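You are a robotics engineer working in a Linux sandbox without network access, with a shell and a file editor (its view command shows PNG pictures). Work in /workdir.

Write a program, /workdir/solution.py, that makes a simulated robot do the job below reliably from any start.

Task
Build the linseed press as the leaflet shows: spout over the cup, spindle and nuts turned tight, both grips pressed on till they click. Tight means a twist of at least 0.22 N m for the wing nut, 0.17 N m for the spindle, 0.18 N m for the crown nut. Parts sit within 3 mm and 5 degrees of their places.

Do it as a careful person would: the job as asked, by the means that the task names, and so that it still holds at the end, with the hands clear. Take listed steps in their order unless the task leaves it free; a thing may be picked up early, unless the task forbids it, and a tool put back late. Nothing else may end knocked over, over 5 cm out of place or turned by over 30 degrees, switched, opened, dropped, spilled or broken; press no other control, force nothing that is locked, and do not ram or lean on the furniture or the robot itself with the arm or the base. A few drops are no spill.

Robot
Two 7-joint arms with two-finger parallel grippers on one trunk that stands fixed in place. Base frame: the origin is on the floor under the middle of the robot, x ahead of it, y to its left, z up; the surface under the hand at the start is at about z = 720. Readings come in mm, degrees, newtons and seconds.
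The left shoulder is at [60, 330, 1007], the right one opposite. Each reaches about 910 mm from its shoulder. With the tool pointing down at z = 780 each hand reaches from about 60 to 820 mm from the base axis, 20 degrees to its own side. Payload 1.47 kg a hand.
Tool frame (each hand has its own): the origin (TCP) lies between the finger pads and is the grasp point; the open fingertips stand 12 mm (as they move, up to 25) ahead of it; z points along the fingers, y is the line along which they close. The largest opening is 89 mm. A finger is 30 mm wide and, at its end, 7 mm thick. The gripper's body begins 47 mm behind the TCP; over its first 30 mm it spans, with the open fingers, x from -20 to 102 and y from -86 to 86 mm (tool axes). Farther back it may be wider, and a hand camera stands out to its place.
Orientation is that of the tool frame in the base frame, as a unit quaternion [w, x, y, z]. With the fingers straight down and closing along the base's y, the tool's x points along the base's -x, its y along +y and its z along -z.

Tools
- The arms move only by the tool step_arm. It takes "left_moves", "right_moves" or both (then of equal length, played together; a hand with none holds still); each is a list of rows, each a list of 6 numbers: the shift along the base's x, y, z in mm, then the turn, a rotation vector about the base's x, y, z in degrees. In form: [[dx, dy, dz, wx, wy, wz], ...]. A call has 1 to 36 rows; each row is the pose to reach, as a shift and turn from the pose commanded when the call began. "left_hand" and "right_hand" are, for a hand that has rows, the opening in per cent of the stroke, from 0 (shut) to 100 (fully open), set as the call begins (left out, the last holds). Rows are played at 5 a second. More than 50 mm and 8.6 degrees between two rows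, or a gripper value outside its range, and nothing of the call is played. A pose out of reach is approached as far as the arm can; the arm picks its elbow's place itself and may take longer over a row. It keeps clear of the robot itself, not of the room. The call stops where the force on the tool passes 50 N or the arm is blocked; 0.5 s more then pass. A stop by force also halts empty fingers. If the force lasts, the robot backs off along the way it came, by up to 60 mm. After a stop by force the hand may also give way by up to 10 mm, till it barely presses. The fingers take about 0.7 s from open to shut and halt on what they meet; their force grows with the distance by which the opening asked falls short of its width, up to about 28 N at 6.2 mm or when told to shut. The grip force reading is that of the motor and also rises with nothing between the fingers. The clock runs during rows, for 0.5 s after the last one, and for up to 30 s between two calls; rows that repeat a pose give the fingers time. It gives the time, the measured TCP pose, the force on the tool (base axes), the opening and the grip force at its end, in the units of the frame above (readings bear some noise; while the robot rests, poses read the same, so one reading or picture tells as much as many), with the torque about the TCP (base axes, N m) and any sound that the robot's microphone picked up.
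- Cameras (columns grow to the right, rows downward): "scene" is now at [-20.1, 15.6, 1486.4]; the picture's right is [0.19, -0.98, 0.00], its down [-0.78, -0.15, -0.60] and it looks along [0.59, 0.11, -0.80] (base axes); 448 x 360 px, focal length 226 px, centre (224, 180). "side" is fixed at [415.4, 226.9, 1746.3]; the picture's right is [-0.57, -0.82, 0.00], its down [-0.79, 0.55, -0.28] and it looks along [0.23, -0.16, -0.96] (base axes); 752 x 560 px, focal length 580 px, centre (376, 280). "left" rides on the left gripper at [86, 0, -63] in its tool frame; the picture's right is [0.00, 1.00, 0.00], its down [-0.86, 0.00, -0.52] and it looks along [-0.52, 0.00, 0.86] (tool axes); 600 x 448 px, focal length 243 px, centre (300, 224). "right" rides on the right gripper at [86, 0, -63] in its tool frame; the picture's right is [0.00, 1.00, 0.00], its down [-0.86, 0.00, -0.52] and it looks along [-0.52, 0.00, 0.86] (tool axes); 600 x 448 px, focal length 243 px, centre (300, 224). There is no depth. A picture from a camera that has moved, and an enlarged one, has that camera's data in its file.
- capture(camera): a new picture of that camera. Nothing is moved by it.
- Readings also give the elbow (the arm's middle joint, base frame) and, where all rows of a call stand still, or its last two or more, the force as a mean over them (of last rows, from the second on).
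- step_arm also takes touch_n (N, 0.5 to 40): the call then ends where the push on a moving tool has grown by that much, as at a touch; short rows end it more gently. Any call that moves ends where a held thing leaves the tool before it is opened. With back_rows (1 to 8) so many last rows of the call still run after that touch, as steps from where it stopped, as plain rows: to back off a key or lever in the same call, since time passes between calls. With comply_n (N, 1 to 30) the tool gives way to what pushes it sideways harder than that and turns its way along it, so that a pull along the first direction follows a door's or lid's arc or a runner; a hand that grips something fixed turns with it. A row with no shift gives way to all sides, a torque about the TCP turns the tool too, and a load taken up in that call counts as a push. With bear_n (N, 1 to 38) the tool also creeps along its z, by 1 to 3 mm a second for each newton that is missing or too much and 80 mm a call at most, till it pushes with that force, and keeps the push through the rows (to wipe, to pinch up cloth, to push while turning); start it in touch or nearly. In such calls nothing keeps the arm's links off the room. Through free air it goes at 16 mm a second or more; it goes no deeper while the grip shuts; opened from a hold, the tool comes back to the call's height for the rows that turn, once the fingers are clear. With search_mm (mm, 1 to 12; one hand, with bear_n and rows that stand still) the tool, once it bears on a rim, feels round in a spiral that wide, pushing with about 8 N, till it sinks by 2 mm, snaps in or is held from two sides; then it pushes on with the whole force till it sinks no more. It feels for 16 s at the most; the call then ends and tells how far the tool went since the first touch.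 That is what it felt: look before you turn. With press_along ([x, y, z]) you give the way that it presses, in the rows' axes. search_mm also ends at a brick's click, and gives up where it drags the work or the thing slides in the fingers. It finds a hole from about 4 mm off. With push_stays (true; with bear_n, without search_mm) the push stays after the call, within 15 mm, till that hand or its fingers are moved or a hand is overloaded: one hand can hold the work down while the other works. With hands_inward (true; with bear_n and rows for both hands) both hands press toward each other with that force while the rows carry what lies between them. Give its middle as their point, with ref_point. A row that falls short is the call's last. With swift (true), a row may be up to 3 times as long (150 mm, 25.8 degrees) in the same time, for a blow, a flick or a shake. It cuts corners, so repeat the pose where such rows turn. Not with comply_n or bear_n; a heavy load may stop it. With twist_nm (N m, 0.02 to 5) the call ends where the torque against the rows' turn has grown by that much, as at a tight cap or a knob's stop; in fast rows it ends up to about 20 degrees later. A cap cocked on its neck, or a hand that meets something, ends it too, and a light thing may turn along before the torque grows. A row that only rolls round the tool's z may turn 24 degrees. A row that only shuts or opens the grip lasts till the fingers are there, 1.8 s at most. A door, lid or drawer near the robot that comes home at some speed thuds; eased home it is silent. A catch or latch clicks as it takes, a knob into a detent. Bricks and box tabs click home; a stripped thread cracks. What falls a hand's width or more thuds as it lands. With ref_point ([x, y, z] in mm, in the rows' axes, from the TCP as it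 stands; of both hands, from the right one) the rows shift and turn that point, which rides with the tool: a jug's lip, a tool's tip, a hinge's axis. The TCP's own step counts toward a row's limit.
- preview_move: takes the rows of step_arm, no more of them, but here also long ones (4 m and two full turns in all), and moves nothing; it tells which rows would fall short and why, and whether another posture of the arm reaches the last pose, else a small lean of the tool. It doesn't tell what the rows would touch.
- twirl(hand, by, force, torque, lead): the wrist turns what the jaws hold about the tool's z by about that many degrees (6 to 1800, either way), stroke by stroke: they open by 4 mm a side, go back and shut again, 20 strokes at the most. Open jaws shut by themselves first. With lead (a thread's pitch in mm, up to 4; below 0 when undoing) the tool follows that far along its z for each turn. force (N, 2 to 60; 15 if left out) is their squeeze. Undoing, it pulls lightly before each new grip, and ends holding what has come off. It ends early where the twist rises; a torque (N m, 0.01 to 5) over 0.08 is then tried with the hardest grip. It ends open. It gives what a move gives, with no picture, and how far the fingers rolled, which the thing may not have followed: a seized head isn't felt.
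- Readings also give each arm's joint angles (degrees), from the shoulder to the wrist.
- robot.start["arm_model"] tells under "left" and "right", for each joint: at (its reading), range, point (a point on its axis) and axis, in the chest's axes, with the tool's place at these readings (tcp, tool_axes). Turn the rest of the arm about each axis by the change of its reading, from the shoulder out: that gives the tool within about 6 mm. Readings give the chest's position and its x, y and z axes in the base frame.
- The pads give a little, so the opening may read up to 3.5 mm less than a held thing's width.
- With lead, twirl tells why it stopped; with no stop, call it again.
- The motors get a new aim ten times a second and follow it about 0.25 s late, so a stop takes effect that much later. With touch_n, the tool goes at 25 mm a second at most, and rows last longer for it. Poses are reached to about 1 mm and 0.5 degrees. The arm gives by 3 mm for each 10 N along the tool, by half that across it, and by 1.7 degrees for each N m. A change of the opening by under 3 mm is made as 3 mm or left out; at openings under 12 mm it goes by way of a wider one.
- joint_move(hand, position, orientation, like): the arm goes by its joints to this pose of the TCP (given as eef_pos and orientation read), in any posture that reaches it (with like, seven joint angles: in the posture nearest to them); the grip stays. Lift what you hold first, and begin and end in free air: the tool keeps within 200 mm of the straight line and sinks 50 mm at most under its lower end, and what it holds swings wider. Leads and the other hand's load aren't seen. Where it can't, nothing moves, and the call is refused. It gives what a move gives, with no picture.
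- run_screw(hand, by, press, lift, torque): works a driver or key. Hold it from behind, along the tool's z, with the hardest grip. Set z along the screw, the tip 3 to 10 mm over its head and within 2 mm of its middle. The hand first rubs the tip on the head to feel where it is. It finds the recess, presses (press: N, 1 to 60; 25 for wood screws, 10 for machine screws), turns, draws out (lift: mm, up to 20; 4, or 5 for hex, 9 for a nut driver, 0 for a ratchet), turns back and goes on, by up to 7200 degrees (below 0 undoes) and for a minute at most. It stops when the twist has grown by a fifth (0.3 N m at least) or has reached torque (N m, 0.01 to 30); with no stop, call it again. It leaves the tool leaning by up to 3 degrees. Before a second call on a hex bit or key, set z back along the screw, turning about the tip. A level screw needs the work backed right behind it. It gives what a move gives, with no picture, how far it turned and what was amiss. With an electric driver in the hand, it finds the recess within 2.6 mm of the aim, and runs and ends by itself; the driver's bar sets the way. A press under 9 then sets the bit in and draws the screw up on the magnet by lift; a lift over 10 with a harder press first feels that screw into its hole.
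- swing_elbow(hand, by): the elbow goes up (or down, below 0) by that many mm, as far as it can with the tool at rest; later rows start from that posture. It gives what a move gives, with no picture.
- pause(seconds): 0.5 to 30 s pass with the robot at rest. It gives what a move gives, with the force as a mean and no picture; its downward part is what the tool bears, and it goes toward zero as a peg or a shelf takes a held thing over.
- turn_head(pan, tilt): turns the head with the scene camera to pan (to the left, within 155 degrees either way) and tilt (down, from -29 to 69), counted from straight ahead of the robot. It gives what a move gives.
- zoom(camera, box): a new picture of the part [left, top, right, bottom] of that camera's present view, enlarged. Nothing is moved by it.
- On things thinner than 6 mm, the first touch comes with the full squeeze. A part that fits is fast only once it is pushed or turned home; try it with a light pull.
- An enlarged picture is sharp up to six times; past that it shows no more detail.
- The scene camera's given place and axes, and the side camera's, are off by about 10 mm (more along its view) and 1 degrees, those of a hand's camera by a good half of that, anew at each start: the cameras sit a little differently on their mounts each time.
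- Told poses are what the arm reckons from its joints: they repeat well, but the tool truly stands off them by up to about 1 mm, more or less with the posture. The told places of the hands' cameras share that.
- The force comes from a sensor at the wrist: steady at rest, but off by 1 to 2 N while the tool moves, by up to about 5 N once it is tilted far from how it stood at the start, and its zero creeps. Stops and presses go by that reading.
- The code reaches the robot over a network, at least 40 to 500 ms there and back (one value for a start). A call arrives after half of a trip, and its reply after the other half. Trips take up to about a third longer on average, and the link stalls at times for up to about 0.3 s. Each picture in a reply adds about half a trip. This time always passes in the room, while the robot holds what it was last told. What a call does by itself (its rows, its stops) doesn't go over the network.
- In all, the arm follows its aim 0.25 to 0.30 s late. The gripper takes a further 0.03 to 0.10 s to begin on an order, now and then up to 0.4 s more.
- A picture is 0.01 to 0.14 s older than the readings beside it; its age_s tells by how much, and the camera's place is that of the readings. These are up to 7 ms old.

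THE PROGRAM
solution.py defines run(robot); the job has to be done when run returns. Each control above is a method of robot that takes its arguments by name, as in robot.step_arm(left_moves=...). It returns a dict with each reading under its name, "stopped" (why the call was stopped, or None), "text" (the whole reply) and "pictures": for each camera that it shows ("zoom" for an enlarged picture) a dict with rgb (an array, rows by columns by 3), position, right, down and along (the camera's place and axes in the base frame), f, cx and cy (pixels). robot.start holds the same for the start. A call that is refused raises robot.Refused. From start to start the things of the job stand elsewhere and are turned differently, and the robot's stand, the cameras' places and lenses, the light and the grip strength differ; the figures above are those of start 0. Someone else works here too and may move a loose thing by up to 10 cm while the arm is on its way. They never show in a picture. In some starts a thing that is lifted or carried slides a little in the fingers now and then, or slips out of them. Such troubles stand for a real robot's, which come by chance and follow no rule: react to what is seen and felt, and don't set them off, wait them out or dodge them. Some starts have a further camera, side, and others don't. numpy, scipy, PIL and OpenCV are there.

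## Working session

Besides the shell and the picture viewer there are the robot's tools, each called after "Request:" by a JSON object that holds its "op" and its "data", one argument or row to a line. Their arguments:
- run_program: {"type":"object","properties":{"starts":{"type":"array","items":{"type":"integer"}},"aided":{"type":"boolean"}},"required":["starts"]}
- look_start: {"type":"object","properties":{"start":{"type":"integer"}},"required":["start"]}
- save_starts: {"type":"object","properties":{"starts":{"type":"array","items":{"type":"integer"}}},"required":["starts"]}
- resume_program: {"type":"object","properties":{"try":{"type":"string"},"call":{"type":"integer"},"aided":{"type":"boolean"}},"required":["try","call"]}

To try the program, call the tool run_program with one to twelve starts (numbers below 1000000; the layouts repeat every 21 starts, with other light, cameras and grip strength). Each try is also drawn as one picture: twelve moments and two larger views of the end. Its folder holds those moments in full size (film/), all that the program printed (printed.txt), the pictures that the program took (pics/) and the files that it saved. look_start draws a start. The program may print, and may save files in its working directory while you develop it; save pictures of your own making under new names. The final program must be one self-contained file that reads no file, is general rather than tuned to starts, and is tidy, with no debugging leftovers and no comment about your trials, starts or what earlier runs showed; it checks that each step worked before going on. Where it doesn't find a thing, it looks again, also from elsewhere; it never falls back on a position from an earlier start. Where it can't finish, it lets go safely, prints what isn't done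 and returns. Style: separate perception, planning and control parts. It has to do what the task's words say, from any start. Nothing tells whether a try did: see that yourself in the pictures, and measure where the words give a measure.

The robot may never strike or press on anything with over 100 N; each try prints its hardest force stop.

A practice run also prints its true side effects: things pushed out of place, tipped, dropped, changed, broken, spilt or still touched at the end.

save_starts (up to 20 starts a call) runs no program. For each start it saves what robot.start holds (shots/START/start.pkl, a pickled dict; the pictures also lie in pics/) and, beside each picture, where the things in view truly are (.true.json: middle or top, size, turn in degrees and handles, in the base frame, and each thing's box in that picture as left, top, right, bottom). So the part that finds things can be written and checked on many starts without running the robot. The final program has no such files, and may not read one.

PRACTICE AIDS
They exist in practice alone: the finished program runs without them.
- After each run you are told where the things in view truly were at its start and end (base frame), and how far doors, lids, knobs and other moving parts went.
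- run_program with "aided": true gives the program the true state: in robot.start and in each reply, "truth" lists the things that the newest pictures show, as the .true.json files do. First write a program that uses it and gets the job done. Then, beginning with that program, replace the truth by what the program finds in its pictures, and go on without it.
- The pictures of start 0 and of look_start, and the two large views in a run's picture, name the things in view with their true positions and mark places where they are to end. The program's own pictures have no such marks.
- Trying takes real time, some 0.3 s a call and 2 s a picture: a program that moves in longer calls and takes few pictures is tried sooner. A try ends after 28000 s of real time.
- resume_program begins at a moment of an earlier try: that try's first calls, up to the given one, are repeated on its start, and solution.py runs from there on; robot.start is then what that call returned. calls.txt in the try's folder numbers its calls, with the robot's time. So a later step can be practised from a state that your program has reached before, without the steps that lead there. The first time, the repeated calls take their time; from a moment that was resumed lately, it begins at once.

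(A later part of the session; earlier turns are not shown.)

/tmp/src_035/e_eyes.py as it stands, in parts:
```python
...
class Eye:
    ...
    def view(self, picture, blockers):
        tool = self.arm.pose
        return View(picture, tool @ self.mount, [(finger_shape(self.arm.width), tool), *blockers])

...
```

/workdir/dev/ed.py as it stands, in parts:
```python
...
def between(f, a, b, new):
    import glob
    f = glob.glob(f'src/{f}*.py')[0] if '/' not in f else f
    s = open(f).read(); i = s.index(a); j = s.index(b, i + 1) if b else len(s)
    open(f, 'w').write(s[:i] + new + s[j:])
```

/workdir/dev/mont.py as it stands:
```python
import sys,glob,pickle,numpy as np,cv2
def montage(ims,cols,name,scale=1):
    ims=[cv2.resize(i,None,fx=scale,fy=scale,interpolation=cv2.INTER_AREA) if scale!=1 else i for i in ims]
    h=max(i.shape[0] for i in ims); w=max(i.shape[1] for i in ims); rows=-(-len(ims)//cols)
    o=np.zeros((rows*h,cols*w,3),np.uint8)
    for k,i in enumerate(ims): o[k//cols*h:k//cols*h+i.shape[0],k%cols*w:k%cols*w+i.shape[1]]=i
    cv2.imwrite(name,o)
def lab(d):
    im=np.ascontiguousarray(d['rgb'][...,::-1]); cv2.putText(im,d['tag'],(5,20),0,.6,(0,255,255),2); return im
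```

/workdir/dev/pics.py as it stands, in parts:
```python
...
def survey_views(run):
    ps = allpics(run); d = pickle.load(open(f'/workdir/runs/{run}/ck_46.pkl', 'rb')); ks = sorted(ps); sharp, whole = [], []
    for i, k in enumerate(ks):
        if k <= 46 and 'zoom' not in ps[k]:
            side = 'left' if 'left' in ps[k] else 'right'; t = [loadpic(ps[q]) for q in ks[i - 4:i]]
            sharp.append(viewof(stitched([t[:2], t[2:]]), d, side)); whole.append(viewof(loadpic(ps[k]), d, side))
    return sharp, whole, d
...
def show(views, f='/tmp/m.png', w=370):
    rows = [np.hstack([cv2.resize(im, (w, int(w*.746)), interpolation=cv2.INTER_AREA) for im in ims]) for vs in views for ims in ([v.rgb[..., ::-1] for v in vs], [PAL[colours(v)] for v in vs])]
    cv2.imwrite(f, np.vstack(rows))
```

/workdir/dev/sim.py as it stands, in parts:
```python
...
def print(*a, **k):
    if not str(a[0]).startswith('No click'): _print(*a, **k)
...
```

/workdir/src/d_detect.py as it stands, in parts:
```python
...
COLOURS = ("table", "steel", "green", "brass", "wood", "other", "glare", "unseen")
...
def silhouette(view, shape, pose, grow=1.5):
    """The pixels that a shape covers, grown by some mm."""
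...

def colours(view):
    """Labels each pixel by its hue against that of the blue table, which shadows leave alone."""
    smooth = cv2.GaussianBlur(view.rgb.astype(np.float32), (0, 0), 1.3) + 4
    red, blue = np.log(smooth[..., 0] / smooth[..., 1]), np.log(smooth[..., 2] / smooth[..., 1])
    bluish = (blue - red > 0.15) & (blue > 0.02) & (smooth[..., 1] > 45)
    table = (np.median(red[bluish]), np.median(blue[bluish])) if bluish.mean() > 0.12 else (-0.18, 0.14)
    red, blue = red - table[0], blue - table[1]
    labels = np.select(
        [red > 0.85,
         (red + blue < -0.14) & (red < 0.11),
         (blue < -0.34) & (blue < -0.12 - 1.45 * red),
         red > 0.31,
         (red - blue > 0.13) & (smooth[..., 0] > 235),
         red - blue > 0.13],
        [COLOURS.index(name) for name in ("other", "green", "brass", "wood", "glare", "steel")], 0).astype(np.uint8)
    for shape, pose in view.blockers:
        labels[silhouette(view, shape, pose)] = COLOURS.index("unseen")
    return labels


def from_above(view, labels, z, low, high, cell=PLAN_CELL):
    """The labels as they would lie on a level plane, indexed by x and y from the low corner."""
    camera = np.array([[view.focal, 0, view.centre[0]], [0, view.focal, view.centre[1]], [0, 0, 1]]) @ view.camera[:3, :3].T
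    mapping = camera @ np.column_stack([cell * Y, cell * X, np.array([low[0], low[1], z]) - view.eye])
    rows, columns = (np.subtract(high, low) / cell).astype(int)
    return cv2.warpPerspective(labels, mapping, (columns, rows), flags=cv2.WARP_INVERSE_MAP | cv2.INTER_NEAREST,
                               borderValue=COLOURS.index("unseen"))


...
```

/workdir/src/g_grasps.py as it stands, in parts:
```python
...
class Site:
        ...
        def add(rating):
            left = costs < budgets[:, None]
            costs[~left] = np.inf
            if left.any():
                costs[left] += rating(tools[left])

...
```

```bash
cd /workdir && ls runs | tr '\n' ' '; ls runs/*/ck_46.pkl | wc -l; cat dev/ck.py; cat dev/hooks.py; cat dev/run.py; cat mk
```

```text
002_start1 003_start0 004_start0 005_start0 006_start0 007_start0 008_start0 009_start0 010_start0 011_start0 011_start1 011_start11 011_start12 011_start2 011_start3 011_start4 011_start5 011_start6 011_start7 012_start0 012_start1 012_start2 012_start3 012_start4 012_start5 012_start6 012_start7 012_start8 012_start9 013_start0 014_start1 014_start2 014_start4 014_start5 015_start5 016_start5 017_start5 018_start5 019_start5 020_start5 021_start5 022_start5 023_start5 024_start5 025_start5 026_start5 027_start0 027_start1 027_start10 027_start11 027_start2 027_start3 027_start4 027_start5 027_start6 027_start7 027_start8 027_start9 028_start12 028_start13 028_start14 028_start15 028_start16 028_start17 028_start18 028_start19 029_start0 029_start1 029_start10 029_start11 029_start12 029_start2 029_start3 029_start5 029_start6 029_start7 029_start8 029_start9 030_start2 031_start2 032_start6 033_start11 034_start6 035_start11 036_start13 036_start14 036_start15 036_start16 036_start17 036_start18 036_start23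 036_start27 036_start29 036_start30 036_start32 036_start33 47
import sys, os, pickle, types
os.chdir('/tmp')
import glob
src = ''.join(open(f).read() for f in sorted(glob.glob('/workdir/src/*.py')))
exec(compile(src + open('/workdir/dev/hooks.py').read(), 'all', 'exec'))
def ck(run, n):
    d = pickle.load(open(f'/workdir/runs/{run}/ck_{n}.pkl', 'rb'))
    return load_scene(d['scene']), {s: Chain(d['start'], s) for s in ('left', 'right')}, d
sys.path.insert(0,'/workdir/dev')
from mont import montage
def tmap(sc, centre=None, half=200, scale=2, marks=()):
    h = sc.terrain().fine - TABLE
    im = cv2.applyColorMap((255*np.sqrt(np.clip(h/330,0,1))).astype(np.uint8), cv2.COLORMAP_TURBO)
    u = np.repeat(np.repeat(sc.unknown > TABLE, 4, 0), 4, 1); im[u] = im[u] * 0.6 + 90
    for p in marks:
        i, j = Terrain.cells(np.array(p), FINE); cv2.circle(im, (int(j), int(i)), 14, (255,255,255), 1)
    if centre is not None:
        i, j = Terrain.cells(np.array(centre), FINE); n = int(half/FINE); im = cv2.copyMakeBorder(im, n, n, n, n, cv2.BORDER_CONSTANT)[i:i+2*n, j:j+2*n]
    return cv2.resize(np.ascontiguousarray(im[::-1, ::-1]), None, fx=scale, fy=scale, interpolation=cv2.INTER_NEAREST if scale >= 1 else cv2.INTER_AREA)


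# ---------------- development hooks (not part of the final program) ----------------
import pickle, time, os, json, traceback, sys
np.set_printoptions(precision=2, suppress=True, linewidth=220)
_log = open("log.txt", "w", buffering=1)
CALLS = [0]
def LOG(*a):
    print(f"[{CALLS[0]}]", *a, file=_log)
class Spy:
    def __init__(s, robot, start=None):
        s._r = robot; s.start = start or robot.start; s.Refused = robot.Refused; s.truth = None; s.side = 'left'
    def __getattr__(s, name):
        f = getattr(s._r, name)
        def g(**k):
            CALLS[0] += 1
            try: r = f(**k)
            except s.Refused as e:
                CALLS[0] -= 1; LOG(name, 'REFUSED', e); raise
            if r.get('truth'): s.truth = r['truth']
            if 't' in r and name not in ('zoom', 'capture'):
                h = k.get('hand') or ('left' if 'left_moves' in k else 'right' if 'right_moves' in k else s.side); s.side = h
                kk = {a: b for a, b in k.items() if not a.endswith('_moves') and a not in ('orientation', 'like', 'hand')}
                rows = k.get(h + '_moves')
                extra = [l for l in r['text'].split('\n') if not re.match(r'(t:|left_|right_|chest|head pan|truth|stopped|(left|right) joints allow)', l)]
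                LOG(f"{r['t']:.1f}", name, h[0], f"{len(rows)}x{np.array(rows[-1])}" if rows else '', {a: (np.round(b, 1).tolist() if not isinstance(b, (str, bool)) else b) for a, b in kk.items()} or '',
                    '->', r[h + '_eef_pos'], 'F', r[h + '_contact_force'], *(('M', r[h + '_moment']) if norm(r[h + '_moment']) > .15 else ()), 'w', r[h + '_gripper_width'], *(('gf', r[h + '_gripper_force']) if h + '_hand' in k else ()),
                    np.round(r[h + '_joint angles']).astype(int).tolist() if name == 'joint_move' or r['stopped'] else '', 'STOP ' + r['stopped'].replace('the commanded pose is now the measured one', '').replace('the force on the tool changed by as much as was asked', 'touch').replace('stopped ', '') if r['stopped'] else '', ' | '.join(extra)[:400])
            return r
        return g
def DRAW(view, items, label='', gamma=.7):
    im = np.ascontiguousarray((255 * (view.rgb[..., ::-1] / 255.) ** gamma).astype(np.uint8))
    for shape, pose in items:
        o = Outline(view, shape, pose)
        if not len(o): continue
        for p, s in zip(o.pixels, o.agreement()):
            cv2.circle(im, tuple(np.round(p * 8).astype(int)), 7, (0, 255, 0) if s > .5 else (0, 0, 255), -1, cv2.LINE_AA, 3)
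    cv2.putText(im, f"{CALLS[0]} {label}", (5, 18), 0, .55, (0, 255, 255), 2)
    os.makedirs('dbg', exist_ok=True)
    cv2.imwrite(f"dbg/{CALLS[0]:04d}_{label.split(':')[0].replace(' ', '_')}.jpg", im, [cv2.IMWRITE_JPEG_QUALITY, 88])
KIND = {k.name: k for k in KINDS}
def dump_scene(sc):
    return dict(base=sc.base.pose if sc.base else None, built=[(t.kind.name, t.pose) for t in sc.built], loose=[(t.kind.name, t.pose, t.score) for t in sc.loose], unknown=sc.unknown, lost2=[(t.kind.name, t.pose, t.rested) for t in sc.lost])
def load_scene(d):
    sc = Scene(); sc.base = Thing(BASE, d['base']); sc.built = [Thing(KIND[n], p) for n, p in d['built']]
    sc.loose = [Thing(KIND[n], p, s) for n, p, s in d['loose']]; sc.unknown = d['unknown']
    for n, p, r in d.get('lost2', []):
        t = Thing(KIND[n], r); sc.lost.append(t)
        if not np.allclose(p, r): t.pose = p
    return sc

def _wrap_fit(name):
    f = globals()[name]
    def g(views, shape, pose, *a, **k):
        DEPTH[0] += 1
        try: fit = f(views, shape, pose, *a, **k)
        finally: DEPTH[0] -= 1
        caller = sys._getframe(1).f_code.co_name
        if not DEPTH[0] and caller not in ('sight', 'score_in', 'calibrate'):
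            vs = views if isinstance(views, list) else [views]
            sh = shape.shape if isinstance(shape, Kind) else shape
            nm = next((k_.name for k_ in KINDS if k_.shape is sh), 'guide')
            if name == 'identify':
                LOG('  FIT identify', nm, 'spot', pose, *((f'{fit.score:.2f} n={fit.points}', 'mid', apply(fit.pose, sh.middle), 'lean %.0f' % lean(fit.pose)) if fit else ('NONE',)))
                for i, v in enumerate(vs): DRAW(v, [(sh, fit.pose)] if fit else [], f'identify{i} {nm}: {fit and round(fit.score, 2)}')
                return fit
            p0 = pose @ a[0] if name == 'sight_in_hand' else (pose[0] if isinstance(pose, list) else pose)
            d = apply(fit.pose, sh.middle) - apply(p0, sh.middle); w = rotation_vector(fit.pose @ inverse(p0))
            LOG('  FIT', caller, nm, f'{fit.score:.2f} n={fit.points}', 'at', fit.pose[:3, 3].round(1), 'd', d.round(1), 'w', w.round(1), *(('yaw %.1f' % yaw(fit.pose),) if name == 'refine_in_all' else ()))
            if name != 'refine_in_all': DRAW(vs[0], [(sh, fit.pose)], f'{caller} {nm}: {fit.score:.2f}')
        return fit
    globals()[name] = g
DEPTH = [0]
for _n in ('refine', 'locate', 'sight_in_hand', 'follow', 'identify', 'refine_in_all'): _wrap_fit(_n)
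_plan = plan_transfer
def plan_transfer(kind, *a, **k):
    t = time.process_time(); p = _plan(kind, *a, **k)
    LOG('PLAN', kind.name, f'{time.process_time()-t:.1f}s', p and (p.side, round(float(p.cost), 1), 'lean', round(180 - lean(p.source @ p.grasp.pose)), round(180 - lean(p.target @ p.grasp.pose)), 'tcp', p.grasp.pose[:3, 3].round().tolist(), 'w', p.grasp.width, 'from', p.source[:3, 3].round().tolist(), 'to', p.target[:3, 3].round().tolist(), round(lean(p.target)), float(p.pick_opening), float(p.release_opening)))
    return p
def _log_result(cls, name, fmt):
    f = getattr(cls, name)
    def g(self, *a, **k):
        r = f(self, *a, **k); LOG('  ' + name.upper(), fmt(self, r, *a)); return r
    setattr(cls, name, g)
_log_result(Fitter, 'lower', lambda s, r, step, seat: f'{r} {s.hands.load.pose[2, 3] - seat[2, 3]:.1f} (short {step.short})')
_log_result(Fitter, 'tighten', lambda s, r, t: f'{r:.2f}')
_log_result(Scene, 'hints', lambda s, r, *a: [p.round().tolist() for p in r[:5]])
_log_result(Scene, 'take_stock', lambda s, r, *a: {k.name: n for k, n in s.missing().items()})
_log_result(Eye, 'calibrate', lambda s, r: f'{r:.2f}')
_T = Trouble.__init__
TROUBLES = []
def _ti(self, *a):
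    LOG('TROUBLE', *a); 'found no way' in str(a[0]) or TROUBLES.append(f'{CALLS[0]}:' + ' '.join(str(a[0]).replace('the ', '').split()[:4])); _T(self, *a)
Trouble.__init__ = _ti
_do = Job.do
class Enough(BaseException): pass
def checkpoint(job):
    h = job.hands; l = h.load
    pickle.dump(dict(scene=dump_scene(job.scene), mounts={s: a_.eye.mount for s, a_ in h.arms.items()}, aims={s: a_.aim for s, a_ in h.arms.items()}, start=ORIG[0], calls=CALLS[0], done=job.done, arm=h.arm.side,
                     load=l and (l.thing.kind.name, l.thing.rested, l.in_hand, l.grasp.pose, l.grasp.width, l.target, l.opening, l.tries)), open(f'ck_{CALLS[0]}.pkl', 'wb'))
def _do2(self, step, *a, **k):
    JOB[0] = self; checkpoint(self)
    LOG('=========== STEP', self.done, step.kind.name, 'cpu %.0f' % time.process_time(), 'wall %.0f' % (time.time() - T0))
    if self.done >= CFG.get('until', 99): raise Enough()
    return _do(self, step, *a, **k)
Job.do = _do2
_back = Hands.back_off
def _back2(self):
    if JOB[0]: checkpoint(JOB[0])
    if len(TROUBLES) > CFG.get('troubles', 12): raise Enough()
    return _back(self)
Hands.back_off = _back2
CFG = json.load(open('/workdir/dev/cfg.json')); ORIG = [None]; JOB = [None]; T0 = time.time()
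def run(robot):
    ck = pickle.load(open('/workdir/runs/' + CFG['resume'], 'rb')) if CFG.get('resume') else None
    ORIG[0] = ck['start'] if ck else dict(robot.start)
    spy = Spy(robot, ORIG[0]); job = JOB[0] = Job(spy); h = job.hands
    try:
        if ck:
            CALLS[0] = ck['calls']; job.scene.__dict__.update(load_scene(ck['scene']).__dict__)
            job.done = ck.get('done', len(job.scene.built)); h.arm = h.arms[ck.get('arm', 'right')]
            for s, a in h.arms.items(): a.eye.mount = ck['mounts'][s]
            CALLS[0] += 1; h.link.readings = robot.pause(seconds=0.5)
            for s, a in h.arms.items(): a.aim = ck['aims'][s] if 'aims' in ck else a.pose
            if ck.get('load'):
                n, p, ih, gp, gw, tg, op, tr = ck['load']
                h.load = Load(h.arm, Thing(KIND[n], p), Transfer(0, h.arm.side, Grasp(gp, gw), p, 0, tg, op), ih); h.load.tries = tr
            if CFG.get('back'): h.back_off()
        if CFG.get('script'): exec(open('/workdir/dev/' + CFG['script']).read(), dict(globals(), job=job, hands=h, scene=job.scene, robot=spy))
        else: job.run()
    except Enough: pass
    except Exception:
        LOG(traceback.format_exc()); print(traceback.format_exc()[-150:])
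    checkpoint(job)
    print('done', job.done, 'calls', CALLS[0], 'cpu %.0f' % time.process_time(), 'wall %.0f' % (time.time() - T0), TROUBLES)
#!/bin/bash
# usage: mk '{"until":3}'  -> dev build;  mk final -> final build
cd /workdir
if [ "$1" = final ]; then cat src/*.py > solution.py; else echo "${1:-{\}}" > dev/cfg.json; cat src/*.py dev/hooks.py dev/run.py > solution.py; fi
python3 -m py_compile solution.py && rm -rf __pycache__
```

```bash
cd /workdir && cat > dev/col.py <<'E'
exec(open('/workdir/dev/pics.py').read())
import sys
runs = sorted(os.path.basename(os.path.dirname(p)) for p in glob.glob('/workdir/runs/*/ck_46.pkl'))
seen=set(); out={}
for run in reversed(runs):
    st = run.split('_')[1]
    if st in seen: continue
    try: sharp, whole, d = survey_views(run)
    except Exception as e: print(run, 'err', e); continue
    if len(sharp)!=4: continue
    seen.add(st)
    row=[]
    for v in sharp+whole:
        smooth = cv2.GaussianBlur(v.rgb.astype(np.float32), (0, 0), 1.3)[::3,::3] + 4
        red, blue = np.log(smooth[..., 0] / smooth[..., 1]), np.log(smooth[..., 2] / smooth[..., 1])
        h,_,_ = np.histogram2d(red.ravel(), blue.ravel(), bins=100, range=((-.5,.5),(-.5,.5)))
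        h = cv2.GaussianBlur(h,(0,0),1.5); i,j=np.unravel_index(h.argmax(), h.shape)
        m=(-.495+i*.01, -.495+j*.01)
        share=((abs(red-m[0])<.05)&(abs(blue-m[1])<.05)).mean()
        row.append('%5.2f,%5.2f(%2d)'%(*m,share*100))
    print(run.ljust(12), ' '.join(row), flush=True)
E
python3 dev/col.py 2>&1 | head -40
```

```text
036_start32  -0.14, 0.10(55) -0.14, 0.11(58) -0.14, 0.11(72) -0.11, 0.10(68) -0.15, 0.12(49) -0.14, 0.11(49) -0.14, 0.12(48) -0.11, 0.10(46)
036_start30  -0.09, 0.07(58) -0.09, 0.04(59) -0.10, 0.08(73) -0.08, 0.03(71) -0.11, 0.08(52) -0.09, 0.04(50) -0.11, 0.08(50) -0.08, 0.03(47)
036_start29  -0.14, 0.11(49) -0.11, 0.09(57) -0.14, 0.11(76) -0.08, 0.08(77) -0.14, 0.12(50) -0.11, 0.09(51) -0.15, 0.12(51) -0.09, 0.08(52)
036_start27  -0.16, 0.15(58) -0.20, 0.17(64) -0.16, 0.15(73) -0.17, 0.17(71) -0.18, 0.15(53) -0.20, 0.18(58) -0.17, 0.15(49) -0.18, 0.18(51)
036_start23  -0.21, 0.16(59) -0.24, 0.17(61) -0.21, 0.16(72) -0.21, 0.15(73) -0.21, 0.17(54) -0.24, 0.17(55) -0.21, 0.17(47) -0.22, 0.16(56)
036_start18  -0.14, 0.15(57) -0.15, 0.11(65) -0.14, 0.15(74) -0.14, 0.10(71) -0.16, 0.16(54) -0.16, 0.11(53) -0.15, 0.16(51) -0.15, 0.10(50)
036_start17  -0.15, 0.11(56) -0.21, 0.16(66) -0.15, 0.11(74) -0.18, 0.15(72) -0.17, 0.12(49) -0.21, 0.16(55) -0.17, 0.12(47) -0.20, 0.16(51)
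036_start16  -0.16, 0.15(51) -0.16, 0.16(66) -0.16, 0.15(80) -0.15, 0.15(72) -0.18, 0.16(51) -0.17, 0.17(55) -0.17, 0.16(53) -0.16, 0.16(52)
036_start15  -0.12, 0.09(57) -0.12, 0.12(67) -0.12, 0.09(72) -0.09, 0.11(68) -0.14, 0.10(51) -0.12, 0.14(55) -0.14, 0.10(45) -0.11, 0.12(47)
036_start14  -0.16, 0.09(57) -0.21, 0.10(62) -0.17, 0.10(72) -0.17, 0.09(72) -0.18, 0.11(51) -0.21, 0.10(56) -0.17, 0.10(48) -0.18, 0.09(51)
036_start13  -0.16, 0.10(53) -0.15, 0.08(53) -0.16, 0.10(74) -0.14, 0.08(38) -0.18, 0.11(50) -0.15, 0.08(53) -0.17, 0.11(50) -0.14, 0.08(34)
029_start9   -0.14, 0.08(59) -0.14, 0.09(62) -0.14, 0.08(73) -0.12, 0.09(66) -0.15, 0.08(53) -0.14, 0.10(52) -0.15, 0.09(52) -0.14, 0.10(50)
029_start8   -0.17, 0.17(50) -0.28, 0.20(56) -0.20, 0.18(72) -0.24, 0.19(77) -0.20, 0.18(53) -0.28, 0.21(52) -0.20, 0.18(54) -0.26, 0.19(54)
029_start7   -0.09, 0.08(60) -0.12, 0.09(61) -0.09, 0.09(75) -0.10, 0.09(73) -0.10, 0.09(55) -0.14, 0.10(53) -0.10, 0.09(51) -0.11, 0.10(50)
029_start6   -0.14, 0.10(59) -0.14, 0.10(66) -0.14, 0.11(72) -0.12, 0.10(69) -0.15, 0.11(54) -0.14, 0.11(55) -0.15, 0.11(49) -0.14, 0.10(49)
029_start5   -0.20, 0.19(61) -0.18, 0.18(63) -0.18, 0.19(74) -0.16, 0.18(69) -0.21, 0.20(56) -0.20, 0.19(52) -0.20, 0.19(53) -0.17, 0.19(46)
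029_start3   -0.20, 0.16(60) -0.20, 0.17(65) -0.21, 0.16(72) -0.18, 0.16(73) -0.21, 0.17(51) -0.21, 0.18(57) -0.21, 0.16(44) -0.21, 0.17(52)
029_start2   -0.20, 0.16(59) -0.15, 0.12(66) -0.20, 0.16(75) -0.14, 0.11(72) -0.21, 0.17(56) -0.17, 0.14(52) -0.20, 0.16(49) -0.15, 0.12(48)
029_start11  -0.14, 0.10(57) -0.16, 0.11(66) -0.14, 0.10(74) -0.15, 0.11(71) -0.16, 0.12(50) -0.17, 0.12(54) -0.15, 0.11(48) -0.17, 0.12(50)
029_start10  -0.08, 0.08(57) -0.14, 0.07(66) -0.08, 0.09(72) -0.12, 0.07(70) -0.08, 0.09(50) -0.14, 0.08(54) -0.09, 0.09(46) -0.14, 0.08(50)
029_start1   -0.15, 0.08(52) -0.16, 0.09(62) -0.16, 0.09(81) -0.14, 0.09(75) -0.18, 0.10(53) -0.17, 0.10(52) -0.17, 0.10(55) -0.15, 0.10(50)
029_start0   -0.15, 0.15(57) -0.21, 0.15(63) -0.14, 0.15(75) -0.20, 0.14(70) -0.17, 0.17(52) -0.22, 0.16(54) -0.15, 0.15(49) -0.21, 0.15(48)
028_start19  -0.21, 0.17(58) -0.17, 0.14(59) -0.20, 0.16(79) -0.16, 0.12(74) -0.22, 0.18(52) -0.18, 0.15(51) -0.21, 0.17(51) -0.17, 0.14(53)
028_start12  -0.16, 0.15(62) -0.12, 0.10(65) -0.16, 0.15(74) -0.11, 0.10(77) -0.17, 0.16(50) -0.14, 0.11(58) -0.17, 0.16(49) -0.12, 0.11(56)
027_start4   -0.15, 0.08(53) -0.21, 0.14(64) -0.16, 0.08(77) -0.20, 0.12(74) -0.16, 0.09(50) -0.21, 0.14(55) -0.17, 0.09(49) -0.21, 0.14(55)
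```

```bash
cd /workdir && cat dev/ed.py && python3 - <<'E'
exec(open('/workdir/dev/ed.py').read())
between('d_', 'def colours(view):', 'def from_above', '''def table_hue(red, blue):
    """The commonest of these hues that is anywhere near blue."""
    counts, reds, blues = np.histogram2d(red.ravel(), blue.ravel(), bins=60, range=((-0.5, 0.1), (-0.1, 0.5)))
    i, j = np.unravel_index(cv2.GaussianBlur(counts, (0, 0), 2).argmax(), counts.shape)
    alike_it = np.hypot(red - reds[i], blue - blues[j]) < 0.08
    return np.median(red[alike_it]), np.median(blue[alike_it])


def colours(view):
    """Labels each pixel by its hue against that of the blue table, which shadows leave alone."""
    smooth = cv2.GaussianBlur(view.rgb.astype(np.float32), (0, 0), 1.3) + 4
    red, blue = np.log(smooth[..., 0] / smooth[..., 1]), np.log(smooth[..., 2] / smooth[..., 1])
    table = table_hue(red[::3, ::3], blue[::3, ::3])
    red, blue = red - table[0], blue - table[1]
    labels = np.select(
        [red > 0.85,
         (red + blue < -0.14) & (red < 0.11),
         (blue < -0.34) & (blue < -0.12 - 1.45 * red),
         red > 0.31,
         (red - blue > 0.13) & (smooth[..., 0] > 235),
         red - blue > 0.13],
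        [COLOURS.index(name) for name in ("other", "green", "brass", "wood", "glare", "steel")], 0).astype(np.uint8)
    for shape, pose in view.blockers:
        labels[silhouette(view, shape, pose)] = COLOURS.index("unseen")
    return labels


''')
E
grep -n "colours(" src/*.py | cut -c1-150
python3 - <<'E'
exec(open('/workdir/dev/pics.py').read())
s,w,d=survey_views('036_start30'); s2,w2,d2=survey_views('036_start13')
show([s,w,s2,w2], w=330)
E
```

```text
import os
os.chdir('/workdir')
def sub(f, a, b, n=1):
    import glob
    f = glob.glob(f'src/{f}*.py')[0] if '/' not in f else f
    s = open(f).read(); assert s.count(a) >= 1, (f, a); assert n != 1 or s.count(a) == 1, ('many', f, a)
    open(f, 'w').write(s.replace(a, b))
def between(f, a, b, new):
    import glob
    f = glob.glob(f'src/{f}*.py')[0] if '/' not in f else f
    s = open(f).read(); i = s.index(a); j = s.index(b, i + 1) if b else len(s)
    open(f, 'w').write(s[:i] + new + s[j:])
src/d_detect.py:48:def colours(view):
src/d_detect.py:213:    own = np.array([LIKENESS.get((kind.colour, name), kind.colour == name) > 0.8 for name in COLOURS])[colours(bare)]
src/e_eyes.py:81:        labels = colours(view)
src/i_scene.py:81:            candidates += sight(view, colours(view), list(wanted), BENCH_LOW, BENCH_HIGH)
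src/i_scene.py:98:                      for thing in sight(view, colours(view), [kind], BENCH_LOW, BENCH_HIGH, tumbled=True) if thing.score > 0.4]
```

View /tmp/m.png

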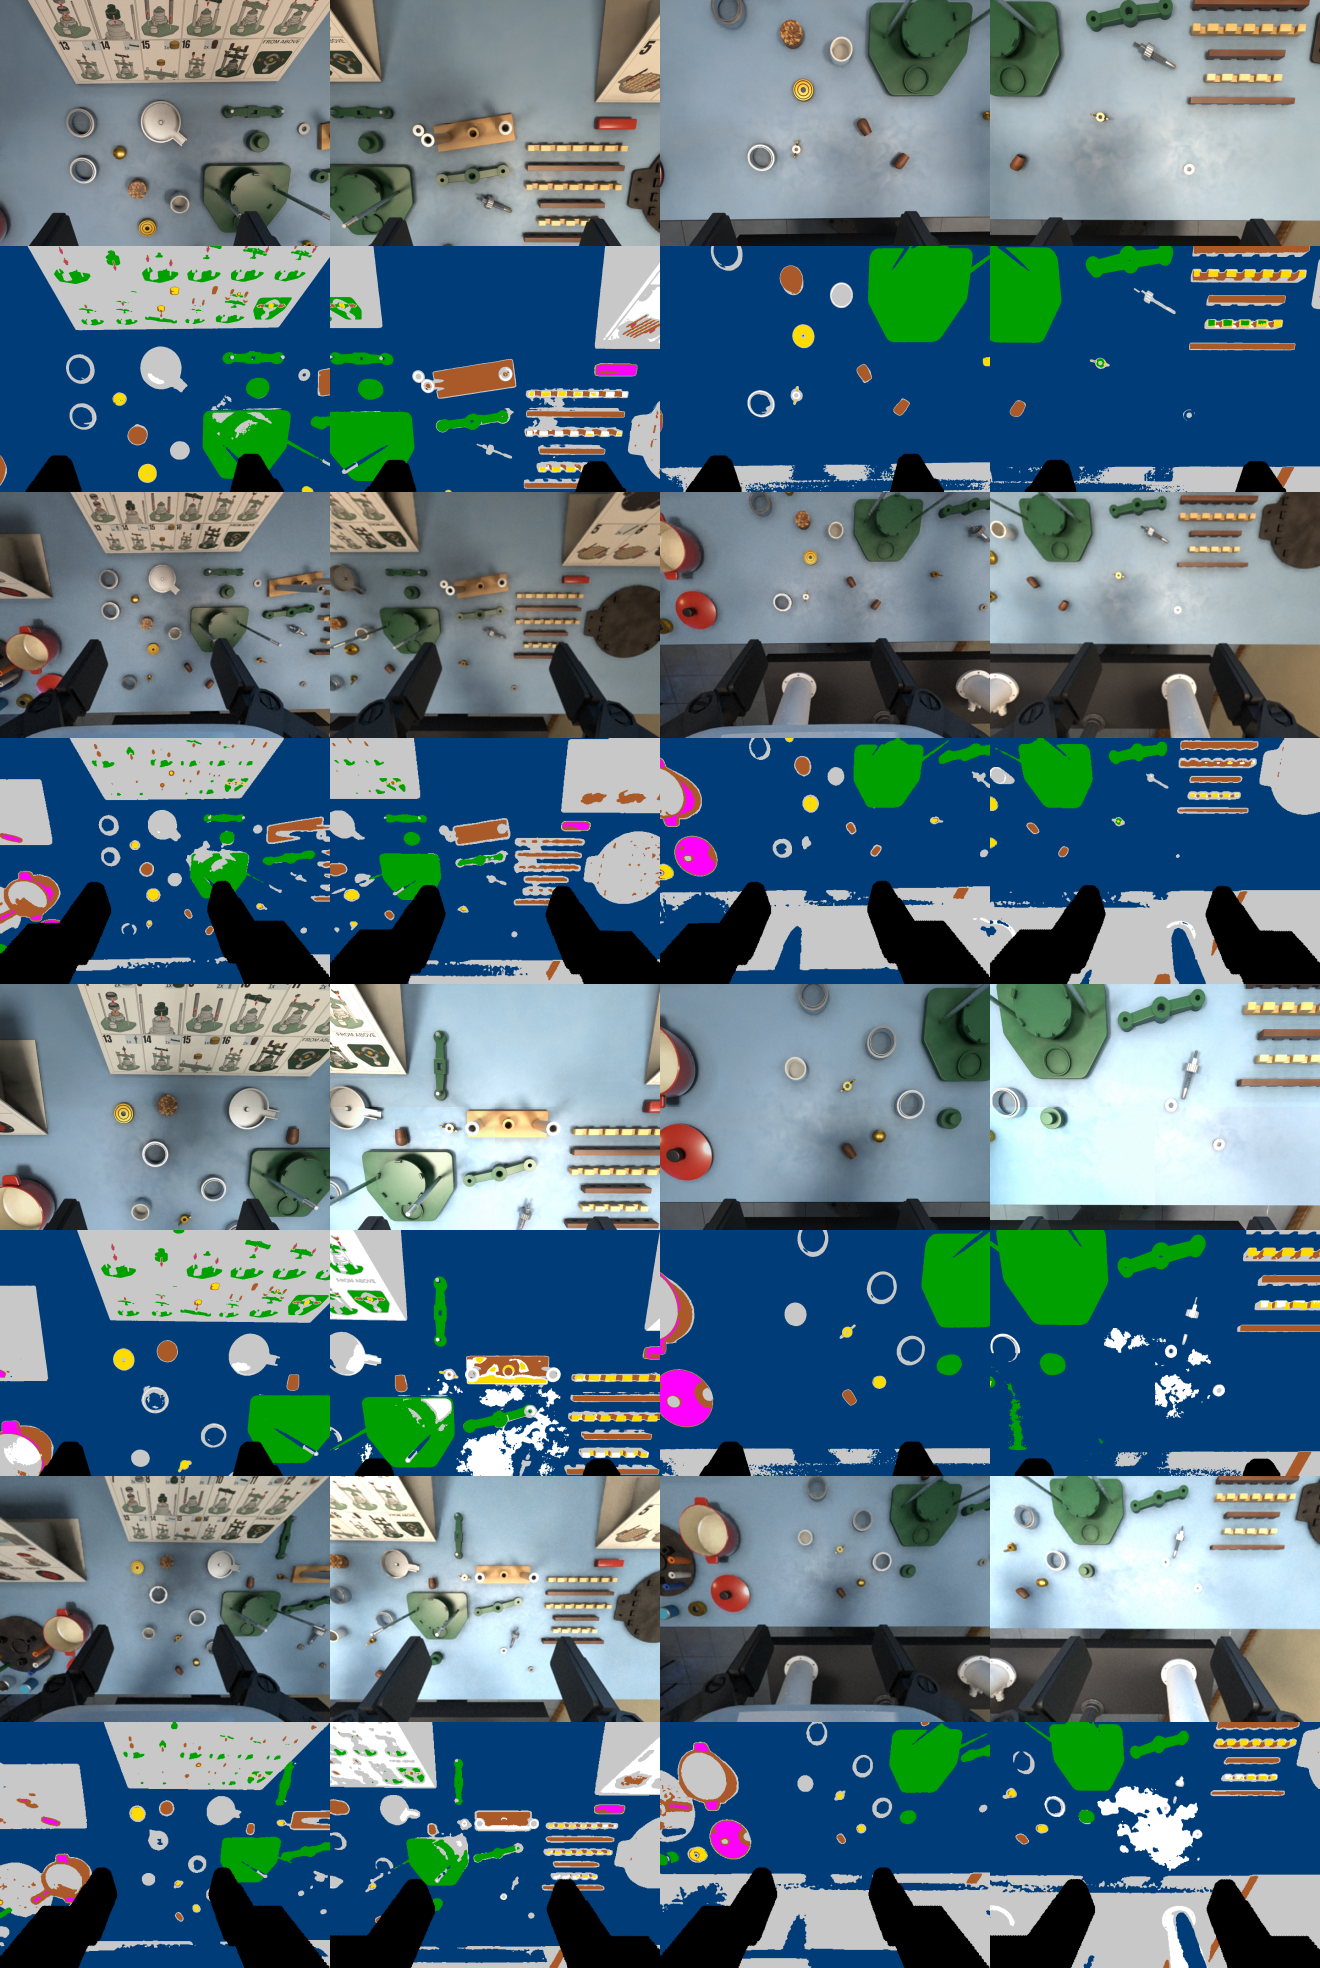

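```bash
cd /workdir && N=90 W=200 ./lg 036_start13 360 1000 'TROUBLE|STEP|PLAN|HINTS|TAKE_STOCK|identify|STOP'
```

```text
[377] 611.0 s r 7x[-0. -0. -10.] {touch_n: 4} -> [614.1 -122.6 903.8] F [-0.4 -0.1 1.3] w 24.0 [20 27 1 91 0 62 5] STOP touch; the commanded pose now lies on the rows line as far along as the tool got
[380] =========== STEP 13 wing nut cpu 52 wall 804
[380] PLAN wing nut 0.1s (left 4.8 lean 0 0 tcp [0.0 0.0 26.0] w 18.2 from [496.0 193.0 720.0] to [611.0 13.0 883.0] 0 34.2 30.2)
[380] PLAN wing nut 0.1s (right 5.1 lean 0 0 tcp [0.0 0.0 26.0] w 18.2 from [719.0 -148.0 720.0] to [611.0 13.0 883.0] 0 34.2 30.2)
[389] 628.5 s l 6x[0. 0. 55.] -> [495.8 191.6 800.5] F [-0.1 0.0 -0.1] w 0.0 [16 13 2 131 -1 36 -32] STOP the held thing left the tool; 
[389] TROUBLE the wing nut slipped out of the fingers
[399] FIT identify wing nut spot [495.73 191.37 720.] NONE
[405] TAKE_STOCK {wing nut: 1}
[405] HINTS [[448.0 148.0 720.0]]
[411] FIT identify wing nut spot [447.97 147.98 720.] 0.67 n=472 mid [448.15 148.53 728.31] lean 91
[434] TAKE_STOCK {wing nut: 1}
[434] HINTS [[449.0 148.0 720.0] [332.0 -38.0 720.0] [322.0 -11.0 720.0] [592.0 -185.0 720.0] [517.0 -45.0 741.0]]
[441] FIT identify wing nut spot [331.53 -37.99 720.] NONE
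[447] FIT identify wing nut spot [321.88 -11.04 720.] NONE
[453] FIT identify wing nut spot [592.17 -185.14 720.] NONE
[453] PLAN wing nut 0.1s (right 5.1 lean 0 0 tcp [0.0 0.0 26.0] w 18.2 from [719.0 -148.0 720.0] to [611.0 13.0 883.0] 0 34.2 30.2)
[453] PLAN wing nut 0.1s None
[470] 827.6 s r 9x[-0. -0. -13.] {touch_n: 4} -> [614.1 14.5 927.1] F [-0.7 -0.6 1.0] w 17.7 [34 39 -2 69 1 72 1] STOP touch; the commanded pose now lies on the rows line as far along as the tool got 
[471] 830.7 s r 2x[0. 0. 0.] {bear_n: 8 search_mm: 3 press_along: [0 0 -1]} -> [612.9 13.7 917.0] F [0.3 0.1 0.8] w 17.7 [33 39 -2 71 1 70 1] STOP it sank and bears again or is held from two sides; th
[532] 955.3 s r 13x[0. 0. -0.63 0. -0. -180.3] {twist_nm: 0.2} -> [611.7 13.2 909.6] F [-0.3 -0.5 1.1] M [0.03 -0.01 -0.23] w 17.7 [32 39 -1 71 1 70 12] STOP the torque grew by the amount asked; 
[548] =========== STEP 14 wing nut cpu 157 wall 1479
[548] PLAN wing nut 0.0s None
[548] PLAN wing nut 0.6s (left 23.1 lean 1 65 tcp [-0.0 -20.0 21.0] w 39.4 from [441.0 141.0 729.0] to [501.0 122.0 724.0] 25 55.4 51.4)
[558] 991.0 J l {position: [493.6 126.6 835.9]} -> [493.8 126.5 836.3] F [0.6 0.1 -0.5] w 0.0 [20 33 0 156 -9 -74 -2] STOP (left hand): the held thing left the tool; heard: thud
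[558] TROUBLE the wing nut slipped out of the fingers
[568] TAKE_STOCK {wing nut: 1}
[568] HINTS [[489.0 181.0 720.0]]
[574] FIT identify wing nut spot [488.59 180.74 720.] 0.64 n=466 mid [488.8 180.2 730.42] lean 179
[597] TAKE_STOCK {wing nut: 1}
[597] HINTS [[489.0 180.0 720.0] [321.0 -134.0 720.0] [593.0 -187.0 720.0] [561.0 167.0 720.0] [381.0 -140.0 720.0]]
[604] FIT identify wing nut spot [321.34 -134.17 720.] NONE
[610] FIT identify wing nut spot [592.95 -187.19 720.] NONE
[617] FIT identify wing nut spot [560.72 167.03 720.] NONE
[617] PLAN wing nut 0.0s None
[617] PLAN wing nut 1.0s None
[617] PLAN wing nut 1.0s None
[617] PLAN wing nut 0.0s (left 1.9 lean 1 1 tcp [0.0 0.0 -10.0] w 18.2 from [489.0 180.0 740.0] to [489.0 180.0 740.0] 179 34.2 34.2)
[635] FIT identify wing nut spot [417.82 249.05 720.] 0.65 n=458 mid [417.69 250.24 730.63] lean 180
[641] TAKE_STOCK {wing nut: 1}
[641] HINTS [[418.0 250.0 720.0] [359.0 512.0 720.0]]
[647] FIT identify wing nut spot [418.11 250.05 720.] 0.65 n=448 mid [417.76 250.36 730.1] lean 179
[653] FIT identify wing nut spot [358.68 511.8 720.] NONE
[676] TAKE_STOCK {wing nut: 1}
[676] HINTS [[418.0 250.0 720.0] [358.0 11.0 720.0] [570.0 -65.0 792.0] [644.0 -42.0 777.0] [539.0 -45.0 738.0]]
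[683] FIT identify wing nut spot [358.14 11.02 720.] NONE
[689] FIT identify wing nut spot [570.2 -64.86 792.] NONE
[695] FIT identify wing nut spot [644.15 -42.45 777.] NONE
[695] PLAN wing nut 0.0s None
[695] PLAN wing nut 1.1s None
[695] PLAN wing nut 1.2s None
[695] PLAN wing nut 0.1s (right 2.1 lean 1 1 tcp [0.0 0.0 -10.0] w 18.2 from [418.0 250.0 740.0] to [418.0 250.0 740.0] 179 34.2 34.2)
[713] FIT identify wing nut spot [408.1 172.18 720.] 0.61 n=441 mid [409.09 170.5 731.15] lean 179
[719] TAKE_STOCK {wing nut: 1}
[719] HINTS [[539.0 -68.0 738.0]]
[725] FIT identify wing nut spot [539.44 -67.99 738.] 0.56 n=177 mid [542.58 -73.56 741.27] lean 94
[748] TAKE_STOCK {wing nut: 1}
[748] HINTS [[409.0 170.0 720.0] [252.0 57.0 720.0] [451.0 -6.0 720.0] [541.0 -42.0 741.0] [648.0 -42.0 777.0]]
[755] FIT identify wing nut spot [409.02 170.47 720.] 0.65 n=461 mid [408.55 170.2 729.77] lean 179
[761] FIT identify wing nut spot [251.57 57.11 720.] NONE
[767] FIT identify wing nut spot [451.17 -5.58 720.] NONE
[767] PLAN wing nut 0.0s None
[767] PLAN wing nut 1.1s None
[767] PLAN wing nut 1.1s None
[767] PLAN wing nut 0.0s (left 1.7 lean 1 1 tcp [-0.0 0.0 -10.0] w 18.2 from [409.0 170.0 740.0] to [409.0 170.0 740.0] 179 34.2 34.2)
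[767] PLAN wing nut 0.0s (left 1.4 lean 1 1 tcp [-0.0 0.0 -10.0] w 18.2 from [409.0 170.0 740.0] to [409.0 170.0 740.0] 179 34.2 34.2)
[783] FIT identify wing nut spot [409.48 168.34 720.] 0.68 n=450 mid [408.62 170.35 730.04] lean 178
[789] TAKE_STOCK {wing nut: 1}
[789] HINTS [[409.0 170.0 720.0]]
[795] FIT identify wing nut spot [409.13 170.31 720.] 0.67 n=463 mid [408.64 170.22 730.29] lean 179
[818] TAKE_STOCK {wing nut: 1}
[818] HINTS [[409.0 171.0 720.0] [431.0 -12.0 720.0] [447.0 36.0 720.0] [411.0 -19.0 720.0] [388.0 -36.0 720.0]]
[825] FIT identify wing nut spot [431.42 -11.88 720.] NONE
[831] FIT identify wing nut spot [446.66 36.11 720.] NONE
[837] FIT identify wing nut spot [411.44 -19.06 720.] NONE
[837] PLAN wing nut 0.0s None
[837] PLAN wing nut 1.1s None
[837] PLAN wing nut 1.1s None
[837] PLAN wing nut 0.0s (left 1.8 lean 1 1 tcp [0.0 0.0 -10.0] w 18.2 from [409.0 170.0 740.0] to [409.0 170.0 740.0] 179 34.2 34.2)
[837] PLAN wing nut 0.0s (left 1.5 lean 1 1 tcp [0.0 0.0 -10.0] w 18.2 from [409.0 170.0 740.0] to [409.0 170.0 740.0] 179 34.2 34.2)
[854] FIT identify wing nut spot [409.15 169.46 720.] 0.66 n=458 mid [408.71 170.38 730.46] lean 179
[860] TAKE_STOCK {wing nut: 1}
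[860] HINTS [[409.0 170.0 720.0]]
[866] FIT identify wing nut spot [408.98 170.23 720.] 0.66 n=474 mid [408.96 170.46 730.78] lean 178
[889] TAKE_STOCK {wing nut: 1}
[889] HINTS [[409.0 170.0 720.0] [276.0 -13.0 720.0] [514.0 -106.0 720.0] [571.0 -65.0 792.0] [645.0 -42.0 777.0]]
[896] FIT identify wing nut spot [275.54 -13.16 720.] NONE
[902] FIT identify wing nut spot [513.75 -105.96 720.] NONE
[908] FIT identify wing nut spot [570.65 -64.55 792.] NONE
[908] PLAN wing nut 0.0s None
[908] PLAN wing nut 1.1s None
```

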